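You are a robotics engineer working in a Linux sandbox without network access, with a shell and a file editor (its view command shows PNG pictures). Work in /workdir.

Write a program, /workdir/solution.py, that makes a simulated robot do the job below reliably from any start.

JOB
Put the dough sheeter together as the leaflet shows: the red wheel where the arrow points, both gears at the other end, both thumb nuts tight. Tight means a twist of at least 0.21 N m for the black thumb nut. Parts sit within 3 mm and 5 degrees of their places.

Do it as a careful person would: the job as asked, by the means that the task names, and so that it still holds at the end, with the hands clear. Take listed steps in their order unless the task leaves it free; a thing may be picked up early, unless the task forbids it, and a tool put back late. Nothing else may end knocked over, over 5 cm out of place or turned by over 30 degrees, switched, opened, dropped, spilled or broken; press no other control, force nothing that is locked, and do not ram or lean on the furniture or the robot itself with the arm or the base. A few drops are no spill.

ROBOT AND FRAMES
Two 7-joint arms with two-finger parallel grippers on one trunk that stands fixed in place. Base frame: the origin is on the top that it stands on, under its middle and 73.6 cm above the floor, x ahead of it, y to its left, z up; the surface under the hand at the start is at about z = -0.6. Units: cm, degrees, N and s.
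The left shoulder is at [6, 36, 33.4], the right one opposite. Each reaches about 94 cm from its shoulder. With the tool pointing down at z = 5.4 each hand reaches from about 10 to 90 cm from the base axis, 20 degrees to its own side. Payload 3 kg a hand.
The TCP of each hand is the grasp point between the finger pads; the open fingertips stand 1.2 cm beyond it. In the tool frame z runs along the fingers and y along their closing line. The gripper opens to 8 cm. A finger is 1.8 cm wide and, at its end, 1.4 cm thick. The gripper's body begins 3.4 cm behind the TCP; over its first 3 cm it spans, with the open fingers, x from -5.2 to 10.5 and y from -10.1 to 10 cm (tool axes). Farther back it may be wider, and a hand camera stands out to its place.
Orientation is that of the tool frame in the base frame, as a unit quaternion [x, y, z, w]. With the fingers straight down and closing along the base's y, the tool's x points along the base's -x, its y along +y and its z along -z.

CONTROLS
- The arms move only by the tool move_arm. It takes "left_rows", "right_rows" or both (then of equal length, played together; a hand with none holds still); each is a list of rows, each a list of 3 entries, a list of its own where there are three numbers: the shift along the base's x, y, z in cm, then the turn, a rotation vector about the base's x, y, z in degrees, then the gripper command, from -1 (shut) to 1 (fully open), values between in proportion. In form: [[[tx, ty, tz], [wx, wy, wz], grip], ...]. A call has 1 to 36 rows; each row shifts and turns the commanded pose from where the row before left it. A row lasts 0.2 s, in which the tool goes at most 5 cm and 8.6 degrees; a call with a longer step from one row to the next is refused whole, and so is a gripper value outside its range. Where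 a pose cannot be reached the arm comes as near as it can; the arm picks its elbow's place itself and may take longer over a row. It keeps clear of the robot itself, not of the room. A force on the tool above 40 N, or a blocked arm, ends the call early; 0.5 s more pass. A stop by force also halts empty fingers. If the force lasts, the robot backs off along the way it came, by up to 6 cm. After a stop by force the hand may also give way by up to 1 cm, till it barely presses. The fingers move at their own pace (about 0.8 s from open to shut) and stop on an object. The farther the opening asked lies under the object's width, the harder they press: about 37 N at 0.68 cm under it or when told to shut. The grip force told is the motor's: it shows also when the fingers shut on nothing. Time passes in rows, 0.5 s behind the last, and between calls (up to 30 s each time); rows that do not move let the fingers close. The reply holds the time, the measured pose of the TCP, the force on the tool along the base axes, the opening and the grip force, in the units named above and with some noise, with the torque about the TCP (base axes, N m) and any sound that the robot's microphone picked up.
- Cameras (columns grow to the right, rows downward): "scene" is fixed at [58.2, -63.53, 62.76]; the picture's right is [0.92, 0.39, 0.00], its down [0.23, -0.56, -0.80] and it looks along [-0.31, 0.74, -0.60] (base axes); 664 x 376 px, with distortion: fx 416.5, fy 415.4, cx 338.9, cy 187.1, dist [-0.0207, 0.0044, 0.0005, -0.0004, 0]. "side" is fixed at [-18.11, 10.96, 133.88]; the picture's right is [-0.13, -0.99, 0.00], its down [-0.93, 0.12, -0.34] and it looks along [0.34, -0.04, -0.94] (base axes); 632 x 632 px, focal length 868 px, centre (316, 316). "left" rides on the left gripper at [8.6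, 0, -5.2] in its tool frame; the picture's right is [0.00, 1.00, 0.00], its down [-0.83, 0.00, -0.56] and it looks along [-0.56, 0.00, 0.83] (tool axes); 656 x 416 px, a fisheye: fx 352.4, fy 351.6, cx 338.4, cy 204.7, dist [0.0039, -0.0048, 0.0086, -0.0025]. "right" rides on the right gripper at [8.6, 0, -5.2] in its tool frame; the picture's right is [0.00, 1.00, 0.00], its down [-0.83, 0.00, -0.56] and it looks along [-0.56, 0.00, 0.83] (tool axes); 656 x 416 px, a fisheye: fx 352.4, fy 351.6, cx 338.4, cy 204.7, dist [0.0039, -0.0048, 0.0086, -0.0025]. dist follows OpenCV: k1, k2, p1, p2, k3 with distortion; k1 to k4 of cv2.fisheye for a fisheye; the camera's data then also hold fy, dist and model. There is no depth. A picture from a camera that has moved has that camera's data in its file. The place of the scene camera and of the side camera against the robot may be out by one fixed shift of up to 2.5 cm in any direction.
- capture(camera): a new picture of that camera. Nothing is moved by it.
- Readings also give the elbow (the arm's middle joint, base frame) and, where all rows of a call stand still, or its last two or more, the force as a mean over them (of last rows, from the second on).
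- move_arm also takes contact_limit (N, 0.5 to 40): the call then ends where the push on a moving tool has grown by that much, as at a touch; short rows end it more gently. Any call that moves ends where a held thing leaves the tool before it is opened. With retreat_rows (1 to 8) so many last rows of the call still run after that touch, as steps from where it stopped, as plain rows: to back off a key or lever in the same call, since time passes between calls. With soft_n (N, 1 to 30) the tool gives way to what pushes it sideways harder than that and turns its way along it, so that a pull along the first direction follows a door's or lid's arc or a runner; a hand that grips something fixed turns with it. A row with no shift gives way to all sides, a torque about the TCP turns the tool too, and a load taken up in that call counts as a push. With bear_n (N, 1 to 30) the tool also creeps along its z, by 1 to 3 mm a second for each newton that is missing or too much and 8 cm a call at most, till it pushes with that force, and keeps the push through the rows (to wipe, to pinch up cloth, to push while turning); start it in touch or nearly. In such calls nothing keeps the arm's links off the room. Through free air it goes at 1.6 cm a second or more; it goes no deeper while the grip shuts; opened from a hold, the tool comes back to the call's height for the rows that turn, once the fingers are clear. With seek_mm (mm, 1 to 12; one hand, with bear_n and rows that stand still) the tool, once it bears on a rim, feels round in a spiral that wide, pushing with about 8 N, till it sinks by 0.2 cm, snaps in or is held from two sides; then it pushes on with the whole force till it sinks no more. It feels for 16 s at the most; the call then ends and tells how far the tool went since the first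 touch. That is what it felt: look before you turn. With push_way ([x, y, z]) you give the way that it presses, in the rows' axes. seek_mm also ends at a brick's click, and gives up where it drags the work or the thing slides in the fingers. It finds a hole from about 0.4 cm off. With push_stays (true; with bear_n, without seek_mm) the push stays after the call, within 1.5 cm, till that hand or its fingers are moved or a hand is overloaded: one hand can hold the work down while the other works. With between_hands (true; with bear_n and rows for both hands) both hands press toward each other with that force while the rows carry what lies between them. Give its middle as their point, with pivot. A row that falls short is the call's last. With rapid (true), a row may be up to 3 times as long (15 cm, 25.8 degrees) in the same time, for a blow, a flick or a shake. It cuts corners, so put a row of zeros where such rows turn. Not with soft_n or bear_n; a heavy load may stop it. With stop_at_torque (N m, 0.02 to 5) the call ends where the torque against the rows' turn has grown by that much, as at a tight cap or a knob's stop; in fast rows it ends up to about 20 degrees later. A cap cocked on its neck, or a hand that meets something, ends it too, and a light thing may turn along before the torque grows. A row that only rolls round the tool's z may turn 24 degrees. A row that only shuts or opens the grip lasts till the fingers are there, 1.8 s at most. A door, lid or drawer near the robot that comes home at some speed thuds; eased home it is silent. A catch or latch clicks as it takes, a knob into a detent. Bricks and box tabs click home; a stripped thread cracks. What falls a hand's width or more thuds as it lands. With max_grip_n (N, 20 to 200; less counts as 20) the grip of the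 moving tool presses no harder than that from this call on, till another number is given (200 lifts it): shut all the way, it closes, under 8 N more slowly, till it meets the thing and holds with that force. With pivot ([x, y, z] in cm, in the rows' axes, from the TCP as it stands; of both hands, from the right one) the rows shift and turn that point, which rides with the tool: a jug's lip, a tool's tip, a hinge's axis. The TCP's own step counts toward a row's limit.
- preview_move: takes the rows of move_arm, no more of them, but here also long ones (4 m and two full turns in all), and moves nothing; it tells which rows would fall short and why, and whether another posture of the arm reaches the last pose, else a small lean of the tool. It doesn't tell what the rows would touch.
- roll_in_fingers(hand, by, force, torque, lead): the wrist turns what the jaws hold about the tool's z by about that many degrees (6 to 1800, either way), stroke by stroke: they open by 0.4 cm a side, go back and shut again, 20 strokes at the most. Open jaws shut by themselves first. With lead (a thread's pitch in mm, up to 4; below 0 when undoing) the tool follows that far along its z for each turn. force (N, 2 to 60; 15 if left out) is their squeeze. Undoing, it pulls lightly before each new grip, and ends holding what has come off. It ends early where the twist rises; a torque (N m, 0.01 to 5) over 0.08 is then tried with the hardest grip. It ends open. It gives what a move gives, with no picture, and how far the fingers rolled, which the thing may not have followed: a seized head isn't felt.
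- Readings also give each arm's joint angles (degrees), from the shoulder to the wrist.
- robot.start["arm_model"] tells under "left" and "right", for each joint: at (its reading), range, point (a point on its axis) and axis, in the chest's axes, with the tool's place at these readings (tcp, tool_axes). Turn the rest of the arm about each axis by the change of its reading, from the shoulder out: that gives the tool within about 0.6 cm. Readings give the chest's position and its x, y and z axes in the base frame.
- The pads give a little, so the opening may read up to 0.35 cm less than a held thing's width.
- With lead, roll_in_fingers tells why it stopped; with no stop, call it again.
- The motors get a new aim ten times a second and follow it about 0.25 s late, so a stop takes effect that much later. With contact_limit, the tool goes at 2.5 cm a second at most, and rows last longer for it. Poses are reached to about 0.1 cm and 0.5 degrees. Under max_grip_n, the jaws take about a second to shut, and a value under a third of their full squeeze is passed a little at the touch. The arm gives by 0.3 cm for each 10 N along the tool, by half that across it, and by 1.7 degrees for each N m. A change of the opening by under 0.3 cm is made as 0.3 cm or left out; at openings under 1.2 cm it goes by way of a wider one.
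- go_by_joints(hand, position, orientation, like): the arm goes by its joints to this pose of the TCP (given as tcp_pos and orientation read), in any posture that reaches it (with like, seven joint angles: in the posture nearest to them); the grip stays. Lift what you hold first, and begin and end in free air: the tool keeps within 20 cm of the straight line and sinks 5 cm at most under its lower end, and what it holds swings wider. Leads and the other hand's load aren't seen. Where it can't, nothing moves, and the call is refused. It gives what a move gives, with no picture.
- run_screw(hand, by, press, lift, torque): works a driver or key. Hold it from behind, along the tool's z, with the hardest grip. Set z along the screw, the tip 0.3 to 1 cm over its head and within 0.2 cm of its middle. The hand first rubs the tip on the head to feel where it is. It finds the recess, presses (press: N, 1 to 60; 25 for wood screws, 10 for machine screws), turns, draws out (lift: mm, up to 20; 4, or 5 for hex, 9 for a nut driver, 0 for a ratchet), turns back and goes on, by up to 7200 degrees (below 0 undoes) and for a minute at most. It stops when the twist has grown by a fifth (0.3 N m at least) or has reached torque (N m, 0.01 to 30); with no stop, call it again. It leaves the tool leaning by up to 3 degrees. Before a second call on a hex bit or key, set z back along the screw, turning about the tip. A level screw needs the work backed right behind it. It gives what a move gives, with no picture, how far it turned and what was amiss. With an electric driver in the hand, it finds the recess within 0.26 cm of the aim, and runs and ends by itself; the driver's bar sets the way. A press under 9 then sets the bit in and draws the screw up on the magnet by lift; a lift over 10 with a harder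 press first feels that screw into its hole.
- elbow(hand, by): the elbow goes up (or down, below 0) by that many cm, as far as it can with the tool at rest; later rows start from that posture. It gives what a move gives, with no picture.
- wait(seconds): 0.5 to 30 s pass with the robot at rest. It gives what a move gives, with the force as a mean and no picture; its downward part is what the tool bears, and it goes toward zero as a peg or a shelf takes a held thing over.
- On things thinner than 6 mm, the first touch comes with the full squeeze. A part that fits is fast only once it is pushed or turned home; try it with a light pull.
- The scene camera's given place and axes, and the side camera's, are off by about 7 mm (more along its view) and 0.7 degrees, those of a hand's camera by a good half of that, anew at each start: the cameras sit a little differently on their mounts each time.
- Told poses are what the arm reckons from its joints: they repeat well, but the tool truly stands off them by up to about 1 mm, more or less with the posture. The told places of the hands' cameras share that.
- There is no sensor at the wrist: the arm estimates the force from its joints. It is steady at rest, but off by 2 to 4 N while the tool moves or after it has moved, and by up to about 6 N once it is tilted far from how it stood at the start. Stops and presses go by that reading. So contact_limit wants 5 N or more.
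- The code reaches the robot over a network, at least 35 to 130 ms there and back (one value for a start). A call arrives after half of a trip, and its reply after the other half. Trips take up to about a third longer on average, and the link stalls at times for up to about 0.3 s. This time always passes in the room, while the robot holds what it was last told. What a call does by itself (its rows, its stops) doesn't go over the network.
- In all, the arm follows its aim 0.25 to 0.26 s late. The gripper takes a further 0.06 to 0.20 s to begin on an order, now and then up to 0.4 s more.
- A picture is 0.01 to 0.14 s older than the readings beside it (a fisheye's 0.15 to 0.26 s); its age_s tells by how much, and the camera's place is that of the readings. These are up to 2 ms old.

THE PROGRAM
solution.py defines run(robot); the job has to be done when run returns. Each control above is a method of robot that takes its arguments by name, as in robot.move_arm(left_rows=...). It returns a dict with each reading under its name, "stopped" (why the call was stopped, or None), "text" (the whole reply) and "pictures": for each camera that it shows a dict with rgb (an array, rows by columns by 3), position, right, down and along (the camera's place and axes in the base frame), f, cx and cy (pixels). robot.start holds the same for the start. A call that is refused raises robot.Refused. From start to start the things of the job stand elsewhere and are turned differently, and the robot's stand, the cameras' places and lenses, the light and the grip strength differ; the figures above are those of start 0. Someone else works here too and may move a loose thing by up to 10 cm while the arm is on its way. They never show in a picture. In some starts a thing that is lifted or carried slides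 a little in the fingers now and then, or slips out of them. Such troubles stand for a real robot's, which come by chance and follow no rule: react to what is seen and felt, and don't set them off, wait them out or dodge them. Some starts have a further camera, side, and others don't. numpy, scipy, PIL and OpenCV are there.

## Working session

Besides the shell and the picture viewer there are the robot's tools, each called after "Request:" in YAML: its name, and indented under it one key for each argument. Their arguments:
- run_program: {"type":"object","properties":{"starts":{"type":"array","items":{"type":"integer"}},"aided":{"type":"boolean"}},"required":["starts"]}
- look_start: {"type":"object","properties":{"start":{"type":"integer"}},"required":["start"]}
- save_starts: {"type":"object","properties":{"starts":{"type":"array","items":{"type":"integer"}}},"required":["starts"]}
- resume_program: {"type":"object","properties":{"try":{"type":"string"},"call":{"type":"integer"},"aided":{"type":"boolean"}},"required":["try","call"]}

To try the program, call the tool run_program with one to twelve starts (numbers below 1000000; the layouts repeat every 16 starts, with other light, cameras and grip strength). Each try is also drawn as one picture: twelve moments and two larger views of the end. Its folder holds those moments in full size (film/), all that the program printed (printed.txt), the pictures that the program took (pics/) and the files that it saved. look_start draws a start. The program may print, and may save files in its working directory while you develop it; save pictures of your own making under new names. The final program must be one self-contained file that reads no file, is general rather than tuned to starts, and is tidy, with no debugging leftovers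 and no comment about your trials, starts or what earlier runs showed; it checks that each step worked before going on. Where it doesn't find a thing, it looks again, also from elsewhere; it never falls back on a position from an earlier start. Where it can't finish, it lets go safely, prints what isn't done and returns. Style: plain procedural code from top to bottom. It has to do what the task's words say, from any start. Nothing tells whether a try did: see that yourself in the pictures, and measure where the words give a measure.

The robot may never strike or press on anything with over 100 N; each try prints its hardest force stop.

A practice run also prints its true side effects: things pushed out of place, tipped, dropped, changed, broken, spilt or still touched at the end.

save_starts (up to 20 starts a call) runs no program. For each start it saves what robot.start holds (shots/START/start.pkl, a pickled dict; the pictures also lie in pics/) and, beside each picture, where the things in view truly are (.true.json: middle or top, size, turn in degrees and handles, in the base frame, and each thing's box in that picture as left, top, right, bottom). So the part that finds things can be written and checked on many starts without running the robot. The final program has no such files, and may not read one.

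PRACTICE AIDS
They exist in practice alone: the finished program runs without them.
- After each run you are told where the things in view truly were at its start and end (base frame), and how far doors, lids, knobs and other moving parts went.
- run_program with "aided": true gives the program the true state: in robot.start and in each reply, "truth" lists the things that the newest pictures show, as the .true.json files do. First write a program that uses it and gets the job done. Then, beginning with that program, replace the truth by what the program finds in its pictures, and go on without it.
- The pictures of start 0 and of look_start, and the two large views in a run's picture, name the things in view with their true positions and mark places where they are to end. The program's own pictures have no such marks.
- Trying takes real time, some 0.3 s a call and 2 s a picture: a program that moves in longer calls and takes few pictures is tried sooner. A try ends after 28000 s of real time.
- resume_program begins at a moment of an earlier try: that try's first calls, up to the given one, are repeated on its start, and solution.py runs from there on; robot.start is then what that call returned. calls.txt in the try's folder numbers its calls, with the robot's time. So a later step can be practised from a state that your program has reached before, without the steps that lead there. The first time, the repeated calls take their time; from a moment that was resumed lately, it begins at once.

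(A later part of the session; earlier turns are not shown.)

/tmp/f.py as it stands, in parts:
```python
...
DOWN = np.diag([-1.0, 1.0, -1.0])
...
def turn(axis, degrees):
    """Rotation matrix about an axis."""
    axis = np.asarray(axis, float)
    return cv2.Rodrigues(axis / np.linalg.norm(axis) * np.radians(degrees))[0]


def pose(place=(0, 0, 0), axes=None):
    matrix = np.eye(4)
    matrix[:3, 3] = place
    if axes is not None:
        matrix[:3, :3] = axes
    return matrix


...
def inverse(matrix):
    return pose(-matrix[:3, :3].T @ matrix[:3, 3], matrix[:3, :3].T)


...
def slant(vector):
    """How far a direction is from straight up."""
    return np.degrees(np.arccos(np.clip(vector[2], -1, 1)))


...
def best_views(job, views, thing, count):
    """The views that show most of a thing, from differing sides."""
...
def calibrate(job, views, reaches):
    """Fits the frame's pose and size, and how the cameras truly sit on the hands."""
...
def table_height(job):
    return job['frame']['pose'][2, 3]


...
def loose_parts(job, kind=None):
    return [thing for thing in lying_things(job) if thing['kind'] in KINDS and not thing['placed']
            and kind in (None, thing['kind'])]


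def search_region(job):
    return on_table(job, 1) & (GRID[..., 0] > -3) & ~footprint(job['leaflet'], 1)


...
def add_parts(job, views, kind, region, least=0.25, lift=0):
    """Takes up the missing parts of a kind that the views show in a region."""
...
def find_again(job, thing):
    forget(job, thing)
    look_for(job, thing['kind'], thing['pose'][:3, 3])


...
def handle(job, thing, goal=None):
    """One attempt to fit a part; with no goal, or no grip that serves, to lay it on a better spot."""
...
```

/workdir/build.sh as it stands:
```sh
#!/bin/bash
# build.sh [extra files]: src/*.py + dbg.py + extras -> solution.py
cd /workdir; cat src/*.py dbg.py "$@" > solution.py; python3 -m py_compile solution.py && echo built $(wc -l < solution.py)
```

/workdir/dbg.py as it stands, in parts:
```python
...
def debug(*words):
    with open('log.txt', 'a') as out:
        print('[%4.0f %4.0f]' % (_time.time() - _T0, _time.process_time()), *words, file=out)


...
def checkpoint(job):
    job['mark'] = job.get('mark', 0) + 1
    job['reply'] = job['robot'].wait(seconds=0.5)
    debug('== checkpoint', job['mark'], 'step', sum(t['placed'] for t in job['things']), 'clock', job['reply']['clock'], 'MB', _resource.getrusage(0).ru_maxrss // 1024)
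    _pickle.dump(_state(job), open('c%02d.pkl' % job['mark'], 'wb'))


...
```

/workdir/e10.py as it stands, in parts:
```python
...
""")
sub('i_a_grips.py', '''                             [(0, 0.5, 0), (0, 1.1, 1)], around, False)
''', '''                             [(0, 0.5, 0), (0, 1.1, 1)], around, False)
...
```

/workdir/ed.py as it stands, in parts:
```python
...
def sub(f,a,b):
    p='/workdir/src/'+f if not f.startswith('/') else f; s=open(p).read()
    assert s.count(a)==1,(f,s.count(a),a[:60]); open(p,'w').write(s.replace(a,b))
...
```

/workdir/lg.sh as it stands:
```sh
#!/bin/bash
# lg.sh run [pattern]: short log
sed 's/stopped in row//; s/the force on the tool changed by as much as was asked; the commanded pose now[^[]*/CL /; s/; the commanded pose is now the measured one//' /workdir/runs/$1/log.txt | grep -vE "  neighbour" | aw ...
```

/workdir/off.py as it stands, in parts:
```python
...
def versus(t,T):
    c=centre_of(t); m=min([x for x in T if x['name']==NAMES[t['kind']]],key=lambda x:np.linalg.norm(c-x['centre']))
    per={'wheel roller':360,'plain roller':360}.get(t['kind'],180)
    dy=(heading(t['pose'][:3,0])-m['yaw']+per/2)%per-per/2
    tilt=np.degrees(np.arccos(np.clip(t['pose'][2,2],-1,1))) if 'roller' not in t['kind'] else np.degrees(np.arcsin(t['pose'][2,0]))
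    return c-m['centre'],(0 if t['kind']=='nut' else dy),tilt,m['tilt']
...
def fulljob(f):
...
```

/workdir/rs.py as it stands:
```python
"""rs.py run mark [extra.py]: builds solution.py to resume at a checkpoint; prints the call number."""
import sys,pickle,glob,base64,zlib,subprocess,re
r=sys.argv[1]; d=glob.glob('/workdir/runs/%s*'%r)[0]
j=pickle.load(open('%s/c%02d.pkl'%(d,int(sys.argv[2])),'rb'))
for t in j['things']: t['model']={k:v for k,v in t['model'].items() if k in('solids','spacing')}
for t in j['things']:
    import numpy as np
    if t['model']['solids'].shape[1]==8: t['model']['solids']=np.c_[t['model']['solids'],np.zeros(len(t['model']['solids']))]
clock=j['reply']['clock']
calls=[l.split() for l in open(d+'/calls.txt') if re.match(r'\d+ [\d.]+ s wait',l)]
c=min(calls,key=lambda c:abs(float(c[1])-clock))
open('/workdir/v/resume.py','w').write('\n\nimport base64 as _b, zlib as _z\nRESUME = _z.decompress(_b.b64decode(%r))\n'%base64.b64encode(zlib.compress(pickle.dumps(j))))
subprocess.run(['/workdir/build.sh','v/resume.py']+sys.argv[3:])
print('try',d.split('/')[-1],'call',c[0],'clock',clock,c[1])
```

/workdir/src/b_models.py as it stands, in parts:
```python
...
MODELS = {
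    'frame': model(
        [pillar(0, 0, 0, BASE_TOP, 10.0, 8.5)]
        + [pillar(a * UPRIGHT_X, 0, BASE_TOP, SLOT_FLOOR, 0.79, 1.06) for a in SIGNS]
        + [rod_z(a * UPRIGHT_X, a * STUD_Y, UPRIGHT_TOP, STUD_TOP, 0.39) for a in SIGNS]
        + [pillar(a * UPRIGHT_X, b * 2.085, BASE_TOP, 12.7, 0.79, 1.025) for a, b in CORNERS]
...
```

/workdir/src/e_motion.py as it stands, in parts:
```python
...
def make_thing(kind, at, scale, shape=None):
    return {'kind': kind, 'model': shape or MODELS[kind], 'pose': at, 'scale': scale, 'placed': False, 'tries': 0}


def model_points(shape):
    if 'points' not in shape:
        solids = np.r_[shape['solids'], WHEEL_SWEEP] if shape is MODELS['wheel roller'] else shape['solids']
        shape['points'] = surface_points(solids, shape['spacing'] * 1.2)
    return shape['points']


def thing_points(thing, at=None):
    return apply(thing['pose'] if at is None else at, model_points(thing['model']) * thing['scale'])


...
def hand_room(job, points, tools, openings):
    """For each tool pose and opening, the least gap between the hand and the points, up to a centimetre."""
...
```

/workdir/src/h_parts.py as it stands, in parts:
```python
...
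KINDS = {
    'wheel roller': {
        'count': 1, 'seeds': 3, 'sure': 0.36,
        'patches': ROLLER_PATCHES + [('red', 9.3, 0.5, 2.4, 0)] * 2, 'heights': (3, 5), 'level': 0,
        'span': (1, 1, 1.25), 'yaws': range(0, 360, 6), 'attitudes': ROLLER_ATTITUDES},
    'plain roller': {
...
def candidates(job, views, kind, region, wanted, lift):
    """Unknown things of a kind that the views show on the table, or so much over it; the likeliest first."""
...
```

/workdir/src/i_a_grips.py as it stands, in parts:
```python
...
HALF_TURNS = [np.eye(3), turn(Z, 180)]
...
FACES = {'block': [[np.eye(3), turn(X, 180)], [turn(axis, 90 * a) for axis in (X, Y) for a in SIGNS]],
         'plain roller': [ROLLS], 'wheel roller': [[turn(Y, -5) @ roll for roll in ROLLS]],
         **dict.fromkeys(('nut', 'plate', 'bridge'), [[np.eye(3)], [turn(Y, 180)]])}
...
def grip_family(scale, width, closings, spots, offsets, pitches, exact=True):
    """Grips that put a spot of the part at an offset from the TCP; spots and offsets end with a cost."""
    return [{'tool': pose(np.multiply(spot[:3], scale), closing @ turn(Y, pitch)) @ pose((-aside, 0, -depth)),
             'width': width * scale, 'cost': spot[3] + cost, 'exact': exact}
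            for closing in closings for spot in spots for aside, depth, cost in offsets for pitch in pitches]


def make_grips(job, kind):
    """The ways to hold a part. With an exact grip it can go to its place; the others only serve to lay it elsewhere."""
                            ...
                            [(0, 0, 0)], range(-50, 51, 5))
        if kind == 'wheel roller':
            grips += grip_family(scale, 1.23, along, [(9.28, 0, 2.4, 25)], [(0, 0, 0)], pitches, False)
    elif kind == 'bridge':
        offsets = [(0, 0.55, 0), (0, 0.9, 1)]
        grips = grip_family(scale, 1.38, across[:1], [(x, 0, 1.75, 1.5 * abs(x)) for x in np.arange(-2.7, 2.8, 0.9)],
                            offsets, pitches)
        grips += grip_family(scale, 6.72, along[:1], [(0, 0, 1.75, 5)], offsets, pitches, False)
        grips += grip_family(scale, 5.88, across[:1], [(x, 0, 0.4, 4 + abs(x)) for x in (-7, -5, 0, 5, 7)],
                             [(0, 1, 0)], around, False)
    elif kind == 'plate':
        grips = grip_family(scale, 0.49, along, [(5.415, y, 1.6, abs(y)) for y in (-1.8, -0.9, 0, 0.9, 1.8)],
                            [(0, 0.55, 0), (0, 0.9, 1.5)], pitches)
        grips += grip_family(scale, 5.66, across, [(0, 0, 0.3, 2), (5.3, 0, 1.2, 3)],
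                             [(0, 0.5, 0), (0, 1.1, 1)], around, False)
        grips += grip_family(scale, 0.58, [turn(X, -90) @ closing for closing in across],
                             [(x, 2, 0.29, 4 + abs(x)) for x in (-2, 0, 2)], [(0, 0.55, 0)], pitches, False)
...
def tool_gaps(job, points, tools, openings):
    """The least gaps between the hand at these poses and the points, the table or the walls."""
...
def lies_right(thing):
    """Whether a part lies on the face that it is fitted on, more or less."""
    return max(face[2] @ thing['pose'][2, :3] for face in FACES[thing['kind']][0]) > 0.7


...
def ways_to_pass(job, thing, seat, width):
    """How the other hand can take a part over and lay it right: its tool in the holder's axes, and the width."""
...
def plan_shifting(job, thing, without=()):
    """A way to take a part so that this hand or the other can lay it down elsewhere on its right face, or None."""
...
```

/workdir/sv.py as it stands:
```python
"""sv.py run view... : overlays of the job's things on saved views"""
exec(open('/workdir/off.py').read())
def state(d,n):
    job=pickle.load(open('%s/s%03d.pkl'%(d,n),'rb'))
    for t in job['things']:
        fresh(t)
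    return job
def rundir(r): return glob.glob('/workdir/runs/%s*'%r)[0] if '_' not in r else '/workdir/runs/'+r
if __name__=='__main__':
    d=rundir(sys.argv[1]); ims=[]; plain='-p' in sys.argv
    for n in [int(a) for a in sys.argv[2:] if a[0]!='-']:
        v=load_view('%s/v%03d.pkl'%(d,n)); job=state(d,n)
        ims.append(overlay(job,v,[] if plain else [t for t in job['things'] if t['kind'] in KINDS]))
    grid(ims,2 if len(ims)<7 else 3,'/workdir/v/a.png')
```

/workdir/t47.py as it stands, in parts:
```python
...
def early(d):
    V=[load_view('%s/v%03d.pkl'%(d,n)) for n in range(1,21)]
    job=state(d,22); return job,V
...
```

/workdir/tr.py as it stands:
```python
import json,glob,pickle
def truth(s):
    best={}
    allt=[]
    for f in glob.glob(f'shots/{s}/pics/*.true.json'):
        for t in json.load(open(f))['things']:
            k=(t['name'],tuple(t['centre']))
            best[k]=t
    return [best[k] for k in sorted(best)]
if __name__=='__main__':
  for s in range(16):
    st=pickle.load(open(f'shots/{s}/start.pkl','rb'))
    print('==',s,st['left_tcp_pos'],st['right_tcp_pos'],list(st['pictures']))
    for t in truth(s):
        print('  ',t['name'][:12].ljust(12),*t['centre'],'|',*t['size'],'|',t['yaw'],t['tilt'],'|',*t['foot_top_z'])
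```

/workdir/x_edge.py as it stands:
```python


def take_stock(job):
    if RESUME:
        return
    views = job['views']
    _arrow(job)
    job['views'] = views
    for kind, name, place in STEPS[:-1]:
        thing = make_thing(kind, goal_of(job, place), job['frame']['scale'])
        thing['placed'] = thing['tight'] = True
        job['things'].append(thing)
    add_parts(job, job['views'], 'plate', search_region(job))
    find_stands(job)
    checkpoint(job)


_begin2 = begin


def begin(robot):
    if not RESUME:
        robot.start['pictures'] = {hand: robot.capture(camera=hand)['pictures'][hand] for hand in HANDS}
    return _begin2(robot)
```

```bash
cd /workdir; cat >> x_edge.py <<'EOF'


def find_frame(job):
    frame = job['frame'] = make_thing('frame', pose((32.85, 5.65, -0.6), turn(Z, -88)), 1.034)
    job['things'] = [frame]
    debug('share', calibrate(job, best_views(job, job['views'], frame, 12), (12, 8, 5, 4, 3, 2)))
    return True
EOF
./build.sh x_edge.py
```

```text
built 2798
```

Request:
resume_program:
  try: "037_start63"
  call: 678

```text
start 63: the program ran to its end; ended at 1910 s after 171 calls; force stops 0; side effects: none; picture: runs/040_start63/film.png
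truly, at the start (base frame, cm): wheel roller middle [35.1, -28.5, 4.5], turned -65.0 degrees; plain roller middle [42.7, -22.6, 4.5], turned -65.0 degrees; brass block middle [29.6, 49.9, 0.8], turned -13.0 degrees; brass block middle [35.0, 2.1, 1.4], turned -25.0 degrees; brass block middle [19.7, 15.8, 0.6], turned -153.0 degrees; brass block middle [46.6, 5.2, 0.6], turned 75.0 degrees; green bridge middle [32.7, 27.3, 2.3], turned -107.0 degrees; white feed plate middle [52.4, 38.9, 0.7], turned 160.0 degrees; white feed plate middle [13.2, -12.3, 0.7], turned 77.0 degrees; black thumb nut middle [37.7, 43.1, 1.1], turned 52.0 degrees; black thumb nut middle [26.7, 32.5, 1.1], turned 77.0 degrees; leaflet middle [60.7, 6.6, 12.2], turned -88.0 degrees; sheeter parts board middle [29.1, 36.3, 0.3], turned -103.0 degrees
truly, at the end (base frame, cm): wheel roller middle [32.9, 4.2, 5.1], turned -88.0 degrees; plain roller middle [32.9, 6.4, 9.5], turned -88.0 degrees; brass block middle [32.6, 13.1, 11.7], turned -88.0 degrees; brass block middle [33.1, -1.9, 11.7], turned 91.0 degrees; brass block middle [32.6, 13.2, 7.3], turned 92.0 degrees; brass block middle [33.1, -1.9, 7.3], turned 92.0 degrees; green bridge middle [32.9, 5.8, 14.4], turned 93.0 degrees; white feed plate middle [26.6, 5.4, 7.8], turned -88.0 degrees; white feed plate middle [39.1, 5.8, 7.8], turned -89.0 degrees; black thumb nut middle [35.3, -1.8, 14.6], turned 179.0 degrees; black thumb nut middle [30.5, 13.1, 14.6], turned 86.0 degrees
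The dough sheeter is put together.
```

```bash
cd /workdir; ./lg.sh 040_start63 | grep -v arrow | cut -c1-190
```

```text
[  47    5] share 0.3486890625091813
[  79    8] near [32.89  5.7  -0.69] -88.19833449581594 1.0354372248553283 [array([-0.11, -0.19, -0.46]), array([0.24, 0.04, 0.12])]
[ 106   23] candidate plate [ 11.75 -12.36   2.14] 0.47 89
[ 106   23] candidate plate [ 10.71 -14.22   2.17] 0.32 74
[ 119   27] == checkpoint 1 step 10 clock 1698.6 MB 308
[ 141   29] == checkpoint 2 step 10 clock 1729.7 MB 308
[ 152   29] inspect plate ['v030', 'v031'] 0.6 [ 11.89 -12.21   2.2 ] [0.15 0.15 0.06] [ 0. -1. -0.]
[ 154   31] plan plate left shift 45.7 tilt 0 [0.   2.62 0.3 ] 2.6 7.5 0
[ 161   31] still there v032 0.51 0.73 [-0.03  0.08 -0.  ] 0.7
[ 164   31] still there v033 0.55 0.7 [ 0.09 -0.02 -0.  ] 0.2
[ 166   31] take left True [ 0.04 -0.04  0.01]
[ 167   31] closed 0.58 0.6 [-0.9, -1.0, 2.7] 23.5
[ 172   31] lifted 0.58 [-1.3, -0.4, -1.0] [0.17, -0.01, -0.16]
[ 173   31] seat v034 0.52 [ 0.14 -0.04 -0.35] [-0.1  -1.57  0.08]
[ 181   33] meeting [array([ 25.63,  -0.26,   0.  , 119.45,  55.66,  73.27,  14.98]), array([ 15.54, -12.22,   0.  , 122.05,  51.08,  86.21, -74.57])] [ 5.73 -1.94  2.42] [-0.  1. -0.] 0.507
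[ 185   33] seat v035 0.7 [-0.07 -0.01  0.19] [-0.    0.68  0.04]
[ 193   33] facing v036 [0.04 0.02 2.98]
[ 199   33] passing 0.48 [-0.14 -0.04 -0.  ] [0.6, -0.8, 4.1] v037
[ 207   33] seat v038 0.65 [-0.02 -0.01  0.24] [0.23 0.23 0.22]
[ 220   33] laid [44.   25.   -0.69] [ 0.01  0.   -0.05]
[ 224   33] == checkpoint 3 step 10 clock 1819.2 MB 308
[ 233   34] inspect plate ['v039', 'v040'] 0.59 [44.07 25.11 -0.67] [0.07 0.11 0.01] [-0.  0.  1.]
[ 234   35] plan plate left exact 10.8 tilt 10 [5.61 2.02 2.54] 2.5 7.5 0
[ 238   35] still there v041 0.68 0.78 [ 0.07  0.02 -0.01] 0.1
[ 241   35] still there v042 0.67 0.67 [-0.05 -0.01 -0.01] 0.0
[ 243   35] take left True [ 0.02  0.02 -0.09]
[ 244   35] closed 0.48 0.51 [-0.9, -1.1, 3.6] 23.7
[ 249   35] lifted 0.48 [0.2, -1.5, 0.3] [0.31, 0.15, -0.12]
[ 250   35] seat v043 0.57 [-0.02 -0.04  0.03] [-0.23  0.18 -0.02]
[ 256   35] put in plate height 12.0 entry 0.68 short 0 tilt 10 [  43.39    5.75    0.    129.79    8.75   52.12 -140.68]
[ 257   35] seat v044 0.68 [-0.  0.  0.] [-0.26 -0.3   0.08]
[ 257   35] frame v044 0.53 [-0.01  0.04 -0.02] [-0.   -0.05  0.23]
[ 266   35] seat v045 0.61 [-0.   -0.    0.01] [ 0.08  0.37 -0.1 ]
[ 266   35] frame v045 0.46 [-0.04 -0.   -0.04] [-0.02 -0.03 -0.05]
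[ 273   35] push (0, 0) [-0.   -0.01  0.1 ] [-2.7, 2.2, 8.2] [0.04, 0.09, 0.13] v046
[ 282   36] seated ['v047', 'v048'] 0.58 [ 0.02 -0.02  0.11] 0.14
[ 302   37] last look bridge 0.5 [ 0.04 -0.01  0.03] 1.0
[ 302   37] last look nut 0.55 [ 0.03 -0.03  0.07] 0.8542062
[ 302   37] last look nut 0.53 [0.06 0.02 0.11] 0.8799635
[ 302   37] last look plate 0.62 [ 0.04 -0.06  0.17] 0.9010672
[ 302   37] last look plate 0.59 [ 0.03 -0.08  0.12] 0.7376647
```

View /workdir/runs/040_start63/film.png

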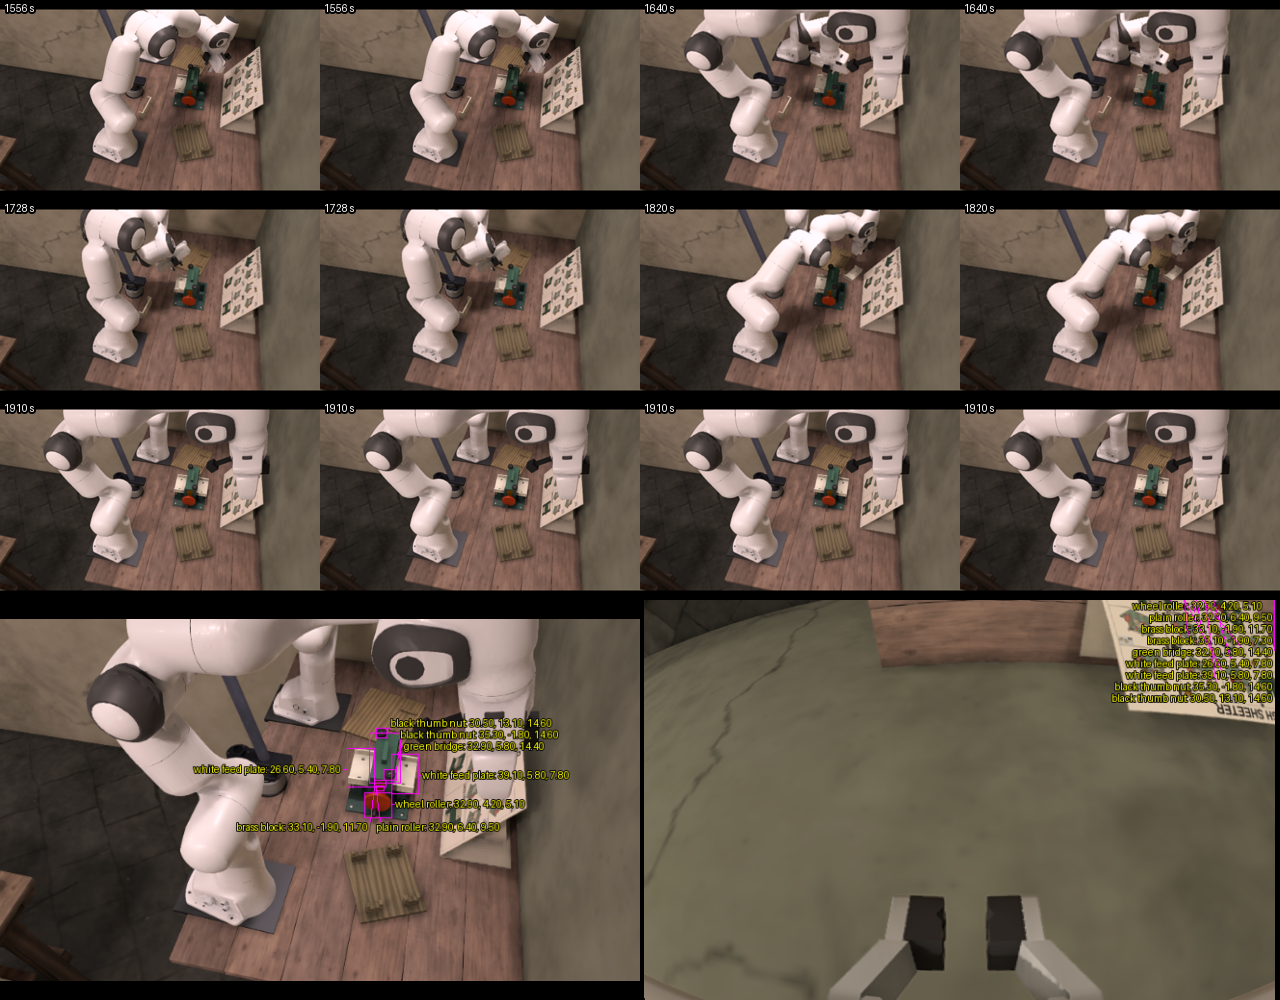

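```bash
cd /workdir; python3 final.py; cat t55.py; ls shots | tr '\n' ' '; ls shots/3 shots/3/pics | head -20
```

```text
unused top [] twice []
long []
2613 lines
exec(open('/workdir/t47.py').read().split("if __name__=='__main__':\n  R")[0])
def debug(*w): pass
for d in sys.argv[1:]:
    s=int(d.split('start')[-1]); job,V=early(d); job['views']=V; T=truth(s%16); job['things']=[job['frame'],job['leaflet']]; job['held']=None; job['vain']=[]
    calibrate(job,V[12:]+best_views(job,V[:12],job['frame'],12),(8,5,4,3,2,2)); t0=time.time()
    for kind in KINDS: add_parts(job,V,kind,search_region(job))
    out=[]
    for t in job['things'][2:]:
        try: off,dy,tilt,tt=versus(t,T)
        except ValueError: continue
        if np.linalg.norm(off)>0.6 or abs(dy)>8 and t['kind']!='block' or abs(abs(tilt)-tt)>8 and t['kind'] in('plate','bridge','nut'): out.append((t['kind'],round(t['worth'],2),off,round(dy),round(tilt),tt))
    print(d[-12:],len(job['things'])-2,round(time.time()-t0),out,flush=True)
0 1 10 11 12 13 14 15 16 17 18 2 21 22 24 25 26 28 3 4 42 5 6 7 8 9 shots/3:
pics
start.pkl

shots/3/pics:
000_left.json
000_left.png
000_left.true.json
000_right.json
000_right.png
000_right.true.json
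000_scene.json
000_scene.png
000_scene.true.json
000_side.json
000_side.png
000_side.true.json
```

```bash
cd /workdir; export OMP_NUM_THREADS=1; cat > t61.py <<'EOF'
exec(open('/workdir/t47.py').read().split("if __name__=='__main__':\n  R")[0])
def debug(*w): pass
for d in sys.argv[1:]:
    s=int(d.split('start')[-1]); job,V=early(d); job['views']=V; T=truth(s%16); job['things']=[job['frame'],job['leaflet']]; job['held']=None; job['vain']=[]
    calibrate(job,V[12:]+best_views(job,V[:12],job['frame'],12),(8,5,4,3,2,2)); t0=time.time()
    for kind in list(KINDS)[:3]: add_parts(job,V,kind,search_region(job))
    C=candidates(job,V,'plate',search_region(job),2,0)
    print(d[-12:],round(time.time()-t0),[(round(float(t['worth']),2),round(slant(t['pose'][:3,2])),round(float(np.linalg.norm(versus(t,T)[0][:2])),1)) for t in C],flush=True)
EOF
(python3 t61.py runs/020_start{0,7,8,9,10,11,12} runs/018_start{5,6} runs/026_start{16,18,21} > v/o1.txt 2>&1 &  python3 t61.py runs/021_start{1,2,3,4,13,14,15} runs/026_start{22,24,25,26,28} > v/o2.txt 2>&1; wait); cat v/o1.txt v/o2.txt
```

```text
Traceback (most recent call last):
  File "/workdir/t61.py", line 4, in <module>
    s=int(d.split('start')[-1]); job,V=early(d); job['views']=V; T=truth(s%16); job['things']=[job['frame'],job['leaflet']]; job['held']=None; job['vain']=[]
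                                       ~~~~~^^^
  File "<string>", line 5, in early
  File "<string>", line 4, in state
FileNotFoundError: [Errno 2] No such file or directory: 'runs/020_start0/s022.pkl'
s/021_start1 15 [(0.59, 1, 0.0), (0.56, 2, 0.1)]
s/021_start2 15 [(0.58, 1, 0.1), (0.58, 1, 0.2)]
s/021_start3 15 [(0.59, 1, 0.1), (0.59, 2, 0.1)]
s/021_start4 24 [(0.52, 1, 0.1), (0.52, 1, 0.2)]
/021_start13 26 [(0.55, 0, 0.1), (0.45, 1, 0.2), (0.29, 9, 1.0), (0.27, 11, 0.5)]
/021_start14 15 [(0.68, 0, 0.2), (0.55, 1, 0.0)]
/021_start15 17 [(0.62, 0, 0.1), (0.59, 1, 0.1)]
/026_start22 17 [(0.65, 0, 0.1)]
/026_start24 16 [(0.61, 0, 0.1), (0.57, 1, 0.0)]
/026_start25 15 [(0.57, 1, 0.1), (0.54, 1, 0.1)]
Traceback (most recent call last):
  File "/workdir/t61.py", line 4, in <module>
    s=int(d.split('start')[-1]); job,V=early(d); job['views']=V; T=truth(s%16); job['things']=[job['frame'],job['leaflet']]; job['held']=None; job['vain']=[]
                                       ~~~~~^^^
  File "<string>", line 5, in early
  File "<string>", line 4, in state
FileNotFoundError: [Errno 2] No such file or directory: 'runs/026_start26/s022.pkl'
```

```bash
cd /workdir; export OMP_NUM_THREADS=1; ls runs/*/s022.pkl | cut -d/ -f2 | tr '\n' ' '; echo; sed "s/^def debug(\*w): pass/def debug(*w): pass\ndef plate_rims(*a): return []/" t61.py > /tmp/t61b.py; (python3 t61.py runs/021_start{0,7,11} runs/026_start{16,18,21,28,13,4} > v/o1.txt 2>&1 &  PYTHONPATH=/workdir python3 /tmp/t61b.py runs/021_start13 runs/026_start22 > v/o2.txt 2>&1; wait); cat v/o1.txt; echo without rims; cat v/o2.txt
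```

```text
009_start3 018_start1 018_start2 018_start5 018_start6 020_start10 020_start11 020_start12 020_start14 020_start7 020_start9 021_start1 021_start11 021_start13 021_start14 021_start15 021_start2 021_start3 021_start4 021_start7 026_start13 026_start16 026_start18 026_start22 026_start24 026_start25 026_start4 039_start63 040_start63 
Traceback (most recent call last):
  File "/workdir/t61.py", line 4, in <module>
    s=int(d.split('start')[-1]); job,V=early(d); job['views']=V; T=truth(s%16); job['things']=[job['frame'],job['leaflet']]; job['held']=None; job['vain']=[]
                                       ~~~~~^^^
  File "<string>", line 5, in early
  File "<string>", line 4, in state
FileNotFoundError: [Errno 2] No such file or directory: 'runs/021_start0/s022.pkl'
without rims
Traceback (most recent call last):
  File "/tmp/t61b.py", line 1, in <module>
    exec(open('/workdir/t47.py').read().split("if __name__=='__main__':\n  R")[0])
    ~~~~^^^^^^^^^^^^^^^^^^^^^^^^^^^^^^^^^^^^^^^^^^^^^^^^^^^^^^^^^^^^^^^^^^^^^^^^^^
  File "<string>", line 1, in <module>
  File "<string>", line 2, in <module>
  File "<string>", line 3, in <module>
  File "<string>", line 10, in <module>
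ModuleNotFoundError: No module named 'cv2'
```

```bash
cd /workdir; export OMP_NUM_THREADS=1; cp /tmp/t61b.py .; (python3 t61.py runs/021_start{7,11} runs/026_start{16,18,13,4} runs/020_start{10,12,9} runs/018_start{5,6} > v/o1.txt 2>&1 &  python3 t61b.py runs/021_start13 runs/026_start22 runs/018_start6 > v/o2.txt 2>&1; wait); cat v/o1.txt; echo without rims; cat v/o2.txt; python3 -c "
from tr import truth
for t in truth(6): print(t['name'],t['centre'],t['yaw'],t['tilt'])"
```

```text
s/021_start7 16 [(0.66, 1, 0.1), (0.54, 1, 0.1)]
/021_start11 20 [(0.59, 1, 0.1), (0.56, 1, 0.0)]
/026_start16 15 [(0.66, 0, 0.0), (0.63, 1, 0.1)]
/026_start18 15 [(0.68, 1, 0.0), (0.61, 1, 0.1)]
/026_start13 25 [(0.57, 0, 0.1), (0.43, 1, 0.2)]
s/026_start4 21 [(0.56, 2, 0.1), (0.48, 1, 0.3)]
/020_start10 15 [(0.67, 0, 0.0), (0.64, 0, 0.0)]
/020_start12 14 [(0.58, 1, 0.1), (0.55, 1, 0.1)]
s/020_start9 15 [(0.59, 1, 0.0), (0.57, 0, 0.1)]
s/018_start5 15 [(0.65, 1, 0.1), (0.61, 1, 0.1)]
s/018_start6 22 [(0.66, 0, 0.1), (0.46, 1, 0.1)]
without rims
/021_start13 19 [(0.55, 0, 0.1), (0.45, 1, 0.2), (0.29, 9, 1.0), (0.27, 11, 0.5)]
/026_start22 15 [(0.65, 0, 0.1)]
s/018_start6 16 [(0.66, 0, 0.1), (0.46, 1, 0.1)]
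black thumb nut [33.9, 31.9, 0.9] -179.0 0
black thumb nut [36.4, 43.3, 0.9] -114.0 0
brass block [17.3, 9.5, 0.3] 107.0 0
brass block [23.5, 38.8, 0.3] -156.0 0
brass block [26.1, 50.3, 0.3] 43.0 0
brass block [33.6, 50.5, 0.3] 88.0 0
green bridge [46.4, 24.4, 2.1] 65.0 13
leaflet [64.0, 6.3, 11.7] -96.0 0
plain roller [34.5, -17.2, 4.3] -96.0 4
wheel roller [11.9, -12.0, 2.3] 85.0 6
white feed plate [44.5, -5.7, 0.4] 33.0 0
white feed plate [67.1, 35.2, 0.4] 77.0 0
```

```bash
cd /workdir; cat > x_flip.py <<'EOF'


FLIP = 'plate'


def clear_the_frame(job):
    thing = loose_parts(job, FLIP)[0]
    FACES[FLIP] = FACES[FLIP][::-1]
    for _ in range(3):
        handle(job, thing)
        thing = loose_parts(job, FLIP)[0]
        if thing['pose'][2, 2] < 0:
            break
    FACES[FLIP] = FACES[FLIP][::-1]
    debug('#### flipped', thing['pose'])
    checkpoint(job)
    find_again(job, thing)
EOF
python3 rs.py 040_start63 3 x_flip.py
```

```text
built 2788
try 040_start63 call 796 clock 1819.2 1819.2
```

Request:
resume_program:
  try: "040_start63"
  call: 796

```text
start 63: the program ran to its end; ended at 2087 s after 152 calls; force stops 0; side effects: none; picture: runs/041_start63/film.png
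truly, at the start (base frame, cm): wheel roller middle [35.1, -28.5, 4.5], turned -65.0 degrees; plain roller middle [42.7, -22.6, 4.5], turned -65.0 degrees; brass block middle [29.6, 49.9, 0.8], turned -13.0 degrees; brass block middle [35.0, 2.1, 1.4], turned -25.0 degrees; brass block middle [19.7, 15.8, 0.6], turned -153.0 degrees; brass block middle [46.6, 5.2, 0.6], turned 75.0 degrees; green bridge middle [32.7, 27.3, 2.3], turned -107.0 degrees; white feed plate middle [52.4, 38.9, 0.7], turned 160.0 degrees; white feed plate middle [13.2, -12.3, 0.7], turned 77.0 degrees; black thumb nut middle [37.7, 43.1, 1.1], turned 52.0 degrees; black thumb nut middle [26.7, 32.5, 1.1], turned 77.0 degrees; leaflet middle [60.7, 6.6, 12.2], turned -88.0 degrees; sheeter parts board middle [29.1, 36.3, 0.3], turned -103.0 degrees
truly, at the end (base frame, cm): wheel roller middle [32.9, 4.2, 5.1], turned -88.0 degrees; plain roller middle [32.9, 6.4, 9.5], turned -88.0 degrees; brass block middle [32.6, 13.1, 11.7], turned -88.0 degrees; brass block middle [33.1, -1.9, 11.7], turned 91.0 degrees; brass block middle [32.6, 13.2, 7.3], turned 92.0 degrees; brass block middle [33.1, -1.9, 7.3], turned 92.0 degrees; green bridge middle [32.9, 5.8, 14.4], turned 93.0 degrees; white feed plate middle [26.6, 5.4, 7.8], turned -88.0 degrees; white feed plate middle [39.1, 5.8, 7.8], turned 92.0 degrees; black thumb nut middle [35.3, -1.8, 14.6], turned 179.0 degrees; black thumb nut middle [30.5, 13.1, 14.6], turned 86.0 degrees
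The dough sheeter is put together.
```

```bash
cd /workdir; python3 final.py; ./lg.sh 041_start63 | grep -v "arrow\|last look\|still" | cut -c1-170
```

```text
unused top [] twice []
long []
2613 lines
[ 166    4] inspect plate ['v039', 'v040'] 0.59 [44.06 25.11 -0.65] [0.06 0.11 0.04] [-0.  0.  1.]
[ 167    5] plan plate left shift 43.5 tilt 0 [5.61 0.   2.21] 2.5 7.5 0
[ 176    5] take left True [-0.01 -0.01 -0.08]
[ 177    5] closed 0.48 0.51 [0.3, 0.0, 1.6] 24.2
[ 181    5] lifted 0.48 [-0.9, 0.1, -1.2] [0.09, 0.0, -0.08]
[ 182    5] seat v043 0.64 [ 0.   -0.05  0.05] [ 0.08 -0.06 -0.01]
[ 189    7] meeting [array([ 22.97,  -4.  ,   0.  , 138.62, 106.56,  73.97,  12.94]), array([  6.95,  -3.68,   0.  , 134.56,  94.55,  84.85, -71.17])] [-0.02 -5.66  2.36]
[ 194    7] seat v044 0.63 [ 0.05 -0.   -0.1 ] [-0.35  0.93 -0.07]
[ 202    7] facing v045 [ 0.01 -0.04  3.04]
[ 208    7] passing 5.76 [ 0.12  0.02 -0.03] [-0.3, -2.6, 1.1] v046
[ 216    7] seat v047 0.62 [0.3  0.01 0.12] [-0.76 -0.02  0.12]
[ 229    8] laid [ 58.   -25.     1.74] [ 0.1  -0.01 -0.03]
[ 232    8] #### flipped [[ -0.87  -0.5    0.    58.  ]
 [ -0.5    0.87   0.   -25.  ]
 [ -0.     0.    -1.     1.74]
 [  0.     0.     0.     1.  ]]
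[ 232    8] == checkpoint 4 step 10 clock 1900.6 MB 157
[ 248   10] candidate plate [ 57.83 -24.79   1.77] 0.69 180
[ 249   10] == checkpoint 5 step 10 clock 1922.7 MB 180
[ 255   11] inspect plate ['v052', 'v053'] 0.72 [ 57.83 -24.82   1.77] [-0.   -0.03  0.01] [-0. -0. -1.]
[ 256   12] plan plate right shift 43.7 tilt 0 [-0.    0.   -0.19] 7.9 7.5 0
[ 265   12] take right True [-0.06  0.01 -0.01]
[ 266   12] closed 5.78 5.86 [-1.1, 0.8, 2.2] 24.1
[ 270   12] lifted 5.78 [1.3, -0.5, -1.4] [0.18, 0.24, -0.06]
[ 271   12] seat v056 0.72 [-0.03 -0.01 -0.01] [-0.54 -0.41 -0.09]
[ 279   14] meeting [array([ 22.9 ,  -3.9 ,   0.  , 138.49, 106.28,  74.15,  12.94]), array([  7.05,   2.05,   0.  , 139.15,  95.27,  85.8 , -81.66])] [-5.71  0.02  2.35]
[ 283   14] seat v057 0.7 [-0.03  0.    0.01] [0.31 0.6  0.2 ]
[ 289   14] facing v058 [-0.04 -0.02  3.  ]
[ 294   14] passing 0.48 [-0.03  0.01 -0.01] [1.9, 0.4, 3.4] v059
[ 302   14] seat v060 0.62 [-0.08 -0.03  0.12] [-0.37 -0.04 -0.57]
[ 316   15]   ! creep glide left  10 (left hand): CL [ 23.63 -12.9    1.77] off [-0.01  0.02  0.43] 0.2 F [-1.8, -0.5, 0.3] w 0.48
[ 316   15] laid [ 18.   -13.    -0.69] [-0.01  0.02  0.13]
[ 319   15] == checkpoint 6 step 10 clock 1995.7 MB 180
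[ 326   16] inspect plate ['v061', 'v062'] 0.58 [ 18.   -13.12  -0.72] [-0.   -0.12 -0.03] [-0.  0.  1.]
[ 327   18] plan plate left exact 8.0 tilt 10 [ 5.61 -2.02  2.54] 2.5 7.5 0
[ 338   18] take left True [-0.01  0.02 -0.03]
[ 339   18] closed 0.48 0.51 [-0.6, -1.3, 2.7] 23.8
[ 343   18] lifted 0.48 [-0.6, -0.1, -0.3] [-0.04, 0.05, -0.17]
[ 344   18] seat v065 0.68 [-0.03 -0.02 -0.03] [ 0.02  0.06 -0.08]
[ 351   18] put in plate height 12.0 entry 0.68 short 0 tilt 10 [  33.16   -5.34    0.    143.56    7.37   50.28 -150.24]
[ 352   18] seat v066 0.69 [ 0.02 -0.03  0.  ] [-0.1  -0.09 -0.02]
[ 352   18] frame v066 0.54 [0.01 0.06 0.03] [ 0.   -0.03  0.17]
[ 361   19] seat v067 0.65 [0.01 0.   0.01] [-0.03  0.1   0.05]
[ 361   19] frame v067 0.48 [-0.01  0.02 -0.01] [-0.   -0.01  0.14]
[ 368   19] push (0, 0) [-0.02  0.02  0.08] [-1.6, 1.7, 9.3] [0.11, 0.06, 0.08] v068
[ 378   19] seated ['v069', 'v070'] 0.56 [-0.04 -0.01  0.12] 0.17
```

```bash
cd /workdir; cat > x_flip2.py <<'EOF'


def clear_the_frame(job):
    right = FACES['bridge']
    for wrong in (turn(X, 180), turn(X, 140), turn(X, 90)):
        FACES['bridge'] = [[wrong], [np.eye(3)]]
        handle(job, loose_parts(job, 'bridge')[0])
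        FACES['bridge'] = right
        debug('#### flipped', loose_parts(job, 'bridge')[0]['pose'][2])
        checkpoint(job)
        find_again(job, loose_parts(job, 'bridge')[0])
        for _ in range(3):
            if not loose_parts(job, 'bridge'):
                raise RuntimeError('lost')
            if not lies_right(loose_parts(job, 'bridge')[0]):
                handle(job, loose_parts(job, 'bridge')[0])
        debug('#### righted', loose_parts(job, 'bridge')[0]['pose'][2])
    raise RuntimeError('end of test')
EOF
ls runs/026_start16/c0[1-3].pkl runs/026_start16/calls.txt; python3 rs.py 026_start16 1 x_flip2.py
```

```text
runs/026_start16/c01.pkl
runs/026_start16/c02.pkl
runs/026_start16/c03.pkl
runs/026_start16/calls.txt
built 2789
try 026_start16 call 49 clock 109.6 109.6
```

Request:
resume_program:
  try: "026_start16"
  call: 49

```text
refused: try: one of 037_start65, 037_start60, 037_start57, 037_start59, 037_start58, 037_start63, 037_start66, 037_start64, 038_start63, 039_start63, 040_start63, 041_start63
```

```bash
cd /workdir; ./build.sh x_flip2.py
```

```text
built 2785
```

Request:
run_program:
  starts: [16,18]

```text
start 16: the program ran to its end; ended at 413 s after 172 calls; force stops 0; side effects: none; picture: runs/042_start16/film.png
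truly, at the start (base frame, cm): wheel roller middle [13.4, -9.2, 2.4], turned 93.0 degrees; plain roller middle [33.8, -24.1, 4.4], turned -96.0 degrees; brass block middle [41.0, 18.8, 1.6], turned 91.0 degrees; brass block middle [27.7, 6.9, 1.3], turned -144.0 degrees; brass block middle [18.6, 8.8, 0.5], turned 43.0 degrees; brass block middle [35.3, -3.7, 1.3], turned 33.0 degrees; green bridge middle [39.4, 32.2, 2.7], turned 90.0 degrees; white feed plate middle [46.4, -2.6, 0.6], turned 83.0 degrees; white feed plate middle [44.2, -19.1, 0.6], turned -78.0 degrees; black thumb nut middle [3.6, 21.1, 0.2], turned 140.0 degrees; black thumb nut middle [28.9, 19.2, 1.2], turned -11.0 degrees; leaflet middle [60.9, -2.7, 12.3], turned -91.0 degrees; sheeter parts board middle [33.7, 29.1, 0.4], turned -82.0 degrees
truly, at the end (base frame, cm): wheel roller middle [13.4, -9.2, 2.4], turned 93.0 degrees; plain roller middle [33.8, -24.1, 4.4], turned -96.0 degrees; brass block middle [41.0, 18.8, 1.6], turned 91.0 degrees; brass block middle [27.7, 6.9, 1.3], turned -144.0 degrees; brass block middle [18.6, 8.8, 0.5], turned 43.0 degrees; brass block middle [35.3, -3.7, 1.3], turned 33.0 degrees; green bridge middle [50.1, 31.0, 0.8], turned 90.0 degrees; white feed plate middle [46.4, -2.6, 0.6], turned 83.0 degrees; white feed plate middle [44.2, -19.1, 0.6], turned -78.0 degrees; black thumb nut middle [3.6, 21.1, 0.2], turned 140.0 degrees; black thumb nut middle [28.9, 19.2, 1.2], turned -11.0 degrees
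Stopped: end of test.
Not done: wheel roller, lower block, lower block, plain roller, upper block, upper block, bridge, thumb nut, thumb nut, feed plate, feed plate.

start 18: the program ran to its end; ended at 401 s after 165 calls; force stops 0; side effects: none; picture: runs/042_start18/film.png
truly, at the start (base frame, cm): wheel roller middle [22.1, -14.5, 3.0], turned -13.0 degrees; plain roller middle [30.1, -32.9, 4.5], turned -68.0 degrees; brass block middle [36.7, 6.8, 0.7], turned -147.0 degrees; brass block middle [22.5, 4.6, 0.7], turned 124.0 degrees; brass block middle [22.8, -0.2, 0.7], turned 0.0 degrees; brass block middle [37.6, -2.3, 1.5], turned -106.0 degrees; green bridge middle [15.0, 7.6, 1.0], turned 88.0 degrees; white feed plate middle [56.3, 20.8, 0.8], turned 134.0 degrees; white feed plate middle [53.9, -38.7, 0.8], turned 17.0 degrees; black thumb nut middle [46.7, 20.5, 0.4], turned 154.0 degrees; black thumb nut middle [46.8, 7.6, 0.4], turned -91.0 degrees; leaflet middle [63.1, -6.5, 13.0], turned -90.0 degrees; sheeter parts board middle [32.8, 20.0, 0.5], turned -90.0 degrees; roller rest middle [26.1, -35.2, 2.1], turned -68.0 degrees
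truly, at the end (base frame, cm): wheel roller middle [22.1, -14.5, 3.0], turned -13.0 degrees; plain roller middle [30.1, -32.9, 4.5], turned -68.0 degrees; brass block middle [36.7, 6.8, 0.7], turned -147.0 degrees; brass block middle [22.5, 4.6, 0.7], turned 124.0 degrees; brass block middle [22.8, -0.2, 0.7], turned 0.0 degrees; brass block middle [37.6, -2.3, 1.5], turned -106.0 degrees; green bridge middle [48.0, 33.0, 1.0], turned -90.0 degrees; white feed plate middle [56.3, 20.8, 0.8], turned 134.0 degrees; white feed plate middle [53.9, -38.7, 0.8], turned 17.0 degrees; black thumb nut middle [46.7, 20.5, 0.4], turned 154.0 degrees; black thumb nut middle [46.8, 7.6, 0.4], turned -91.0 degrees
Stopped: end of test.
Not done: wheel roller, lower block, lower block, plain roller, upper block, upper block, bridge, thumb nut, thumb nut, feed plate, feed plate.
```

```bash
cd /workdir; python3 final.py; for s in 16 18; do ./lg.sh 042_start$s | sed -n '/arrow/,$p' | grep -v "arrow\|last look\|still\|take \|lifted\|seat\|facing\|meeting\|File\|~~~\|checkpoint" | cut -c1-130; echo; done
```

```text
unused top [] twice []
long []
2613 lines
[ 118   37] inspect bridge ['v021', 'v022'] 0.52 [39.42 32.22  1.56] [ 0.07  0.1  -0.09] [ 0. -0.  1.]
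[ 119   38] plan bridge left shift 43.2 tilt 0 [-0.    0.    2.65] 3.4 7.5 0
[ 131   39] closed 1.4 1.38 [0.3, 0.3, 0.4] 21.2
[ 167   40] passing 5.83 [-0.13 -0.04  0.04] [0.1, -3.8, 0.1] v028
[ 191   41] laid [ 48.   -35.     2.29] [ 0.09 -0.03 -0.01]
[ 193   41] #### flipped [ 0.    0.   -1.    2.29]
[ 209   43] candidate bridge [ 48.23 -35.09   2.42] 0.63 180
[ 216   44] inspect bridge ['v034', 'v035'] 0.56 [ 48.11 -35.1    2.46] [-0.12 -0.01  0.04] [-0. -0. -1.]
[ 217   45] plan bridge right shift 45.7 tilt 0 [-0.   0.  -0.6] 7.9 7.5 0
[ 228   45] closed 5.83 5.89 [0.7, 0.1, 2.8] 20.7
[ 264   47] passing 1.4 [-0.04 -0.    0.08] [1.7, -0.5, 0.6] v041
[ 295   48] laid [50.   31.   -0.39] [ 0.03 -0.06  0.01]
[ 298   48] #### righted [ 0.    0.    1.   -0.39]
[ 303   48] inspect bridge ['v043', 'v044'] 0.61 [49.98 30.99 -0.38] [-0.02 -0.01  0.02] [0. 0. 1.]
[ 323   68] no plan bridge
[ 343   88] #### flipped [ 0.    0.    1.   -0.38]
[ 373   90] candidate bridge [49.96 30.98 -0.32] 0.61 0
[ 373   90] #### righted [ 0.    0.    1.   -0.32]
[ 380   91] inspect bridge ['v049', 'v050'] 0.6 [49.96 30.95 -0.36] [-0.   -0.03 -0.04] [-0.  0.  1.]
[ 400  110] no plan bridge
[ 419  129] #### flipped [-0.    0.    1.   -0.36]
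[ 446  132] candidate bridge [49.98 30.91 -0.37] 0.62 0
[ 446  132] #### righted [ 0.    0.    1.   -0.37]
[ 446  132] Traceback (most recent call last):
    clear_the_frame(job)
    raise RuntimeError('end of test')
RuntimeError: end of test

[ 120   41] inspect bridge ['v021', 'v022'] 0.56 [14.94  7.65 -0.45] [ 0.06 -0.06  0.12] [-0.  0.  1.]
[ 120   42] plan bridge right shift 43.2 tilt 0 [-0.    0.    2.63] 3.4 7.5 0
[ 132   42] closed 1.38 1.36 [-0.6, 0.7, 1.0] 29.6
[ 169   44] passing 5.73 [ 0.    0.06 -0.02] [-1.2, 3.8, -0.9] v028
[ 192   45] laid [ 44.   -25.     2.23] [ 0.05 -0.04  0.09]
[ 195   45] #### flipped [ 0.    0.   -1.    2.23]
[ 217   48] candidate bridge [ 44.05 -24.98   2.33] 0.6 180
[ 223   48] inspect bridge ['v034', 'v035'] 0.58 [ 43.98 -25.03   2.27] [-0.08 -0.05 -0.05] [ 0.01  0.   -1.  ]
[ 224   49] plan bridge right shift 45.7 tilt 1 [-0.   0.  -0.6] 7.8 7.5 0
[ 236   50] closed 5.76 5.81 [-2.6, 0.7, 3.1] 30.0
[ 268   52] passing 1.38 [-0.02 -0.06 -0.01] [-1.8, 4.5, -1.1] v041
[ 296   52] laid [48.   33.   -0.41] [ 0.02  0.05 -0.04]
[ 299   52] #### righted [ 0.    0.    1.   -0.41]
[ 305   53] inspect bridge ['v043', 'v044'] 0.68 [47.96 33.05 -0.55] [-0.04  0.05 -0.14] [-0.  0.  1.]
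[ 321   68] no plan bridge
[ 367  114] #### flipped [-0.    0.    1.   -0.55]
[ 394  117] candidate bridge [47.96 33.06 -0.45] 0.69 0
[ 394  117] #### righted [ 0.   -0.    1.   -0.45]
[ 400  117] inspect bridge ['v049', 'v050'] 0.62 [48.   33.1  -0.41] [0.04 0.04 0.05] [ 0.   -0.01  1.  ]
[ 417  133] no plan bridge
[ 464  180] #### flipped [ 0.   -0.01  1.   -0.41]
[ 491  183] candidate bridge [47.98 33.09 -0.44] 0.71 1
[ 491  183] #### righted [ 0.   -0.    1.   -0.44]
[ 491  183] Traceback (most recent call last):
    clear_the_frame(job)
    raise RuntimeError('end of test')
RuntimeError: end of test
```

```bash
cd /workdir; export OMP_NUM_THREADS=1; python3 - <<'EOF'
from ed import *
sub('i_a_grips.py', '''        grips += grip_family(scale, 5.88,''', '''        grips += grip_family(scale, 6.72, along[:1], [(0, 0, 2.08, 5)], [(0, 1, 0), (0, 1.25, 2)], (-90, 90), False)
        grips += grip_family(scale, 5.88,''')
EOF
cat > t62.py <<'EOF'
from off import *
def debug(*w): pass
for d in ('042_start16','042_start18'):
  for scale in (0.95,1.0,1.05):
    job=fulljob('/workdir/runs/%s/c02.pkl'%d); job['frame']['scale']=scale; job['grips']['bridge']=make_grips(job,'bridge')
    t=loose_parts(job,'bridge')[0]; t['scale']=scale; out=[]
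    for yaw in range(0,360,60):
        at=pose(t['pose'][:3,3],turn(Z,yaw)@turn(X,139.8)); at[2,3]+=table_height(job)-thing_points(t,at)[:,2].min(); t['pose']=at
        t0=time.time(); p=plan_shifting(job,t)
        out.append(p and (p['hand'],round(slant(-p['tool'][:3,2])),len(ways_to_pass(job,t,inverse(p['grip']['tool']),p['grip']['width']))))
    print(d,scale,out,flush=True)
EOF
python3 t62.py
```

```text
042_start16 0.95 [None, None, None, None, None, None]
042_start16 1.0 [None, None, None, None, None, None]
042_start16 1.05 [None, None, None, None, None, None]
042_start18 0.95 [None, None, None, None, None, None]
042_start18 1.0 [None, None, None, None, None, None]
042_start18 1.05 [None, None, None, None, None, None]
```

```bash
cd /workdir; export OMP_NUM_THREADS=1; cat > t63.py <<'EOF'
from off import *
def debug(*w): pass
job=fulljob('/workdir/runs/042_start16/c02.pkl'); scale=job['frame']['scale']
t=loose_parts(job,'bridge')[0]
at=pose(t['pose'][:3,3],turn(Z,60)@turn(X,139.8)); at[2,3]+=table_height(job)-thing_points(t,at)[:,2].min(); t['pose']=at
G=grip_family(scale, 6.72, [turn(Z,-90)@DOWN], [(0, 0, 2.08, 5)], [(0, 1, 0), (0, 1.25, 2)], (-90, 90), False)
print(hand_room(job, model_points(MODELS['bridge']) * scale, [g['tool'] for g in G],[g['width'] + 0.5 for g in G]))
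for g in G:
    for sy in HALF_TURNS:
        tool=at@pose(axes=sy)@g['tool']
        print(g['tool'][:3,3],round(slant(-tool[:3,2])),tool[2,0].round(2),tool_gaps(job,thing_points(t),[tool],7.9),len(ways_to_pass(job,t,inverse(g['tool']),g['width'])))
EOF
python3 t63.py
```

```text
[0.2 0.2 0.2 0.2]
[-0.    1.    2.08] 50 0.76 [0.15] 0
[-0.    1.    2.08] 130 0.76 [-15.67] 0
[ 0.   -1.    2.08] 130 -0.76 [-15.67] 0
[ 0.   -1.    2.08] 50 -0.76 [-2.97] 0
[-0.    1.25  2.08] 50 0.76 [0.25] 0
[-0.    1.25  2.08] 130 0.76 [-15.83] 0
[ 0.   -1.25  2.08] 130 -0.76 [-15.83] 0
[ 0.   -1.25  2.08] 50 -0.76 [-2.81] 0
```

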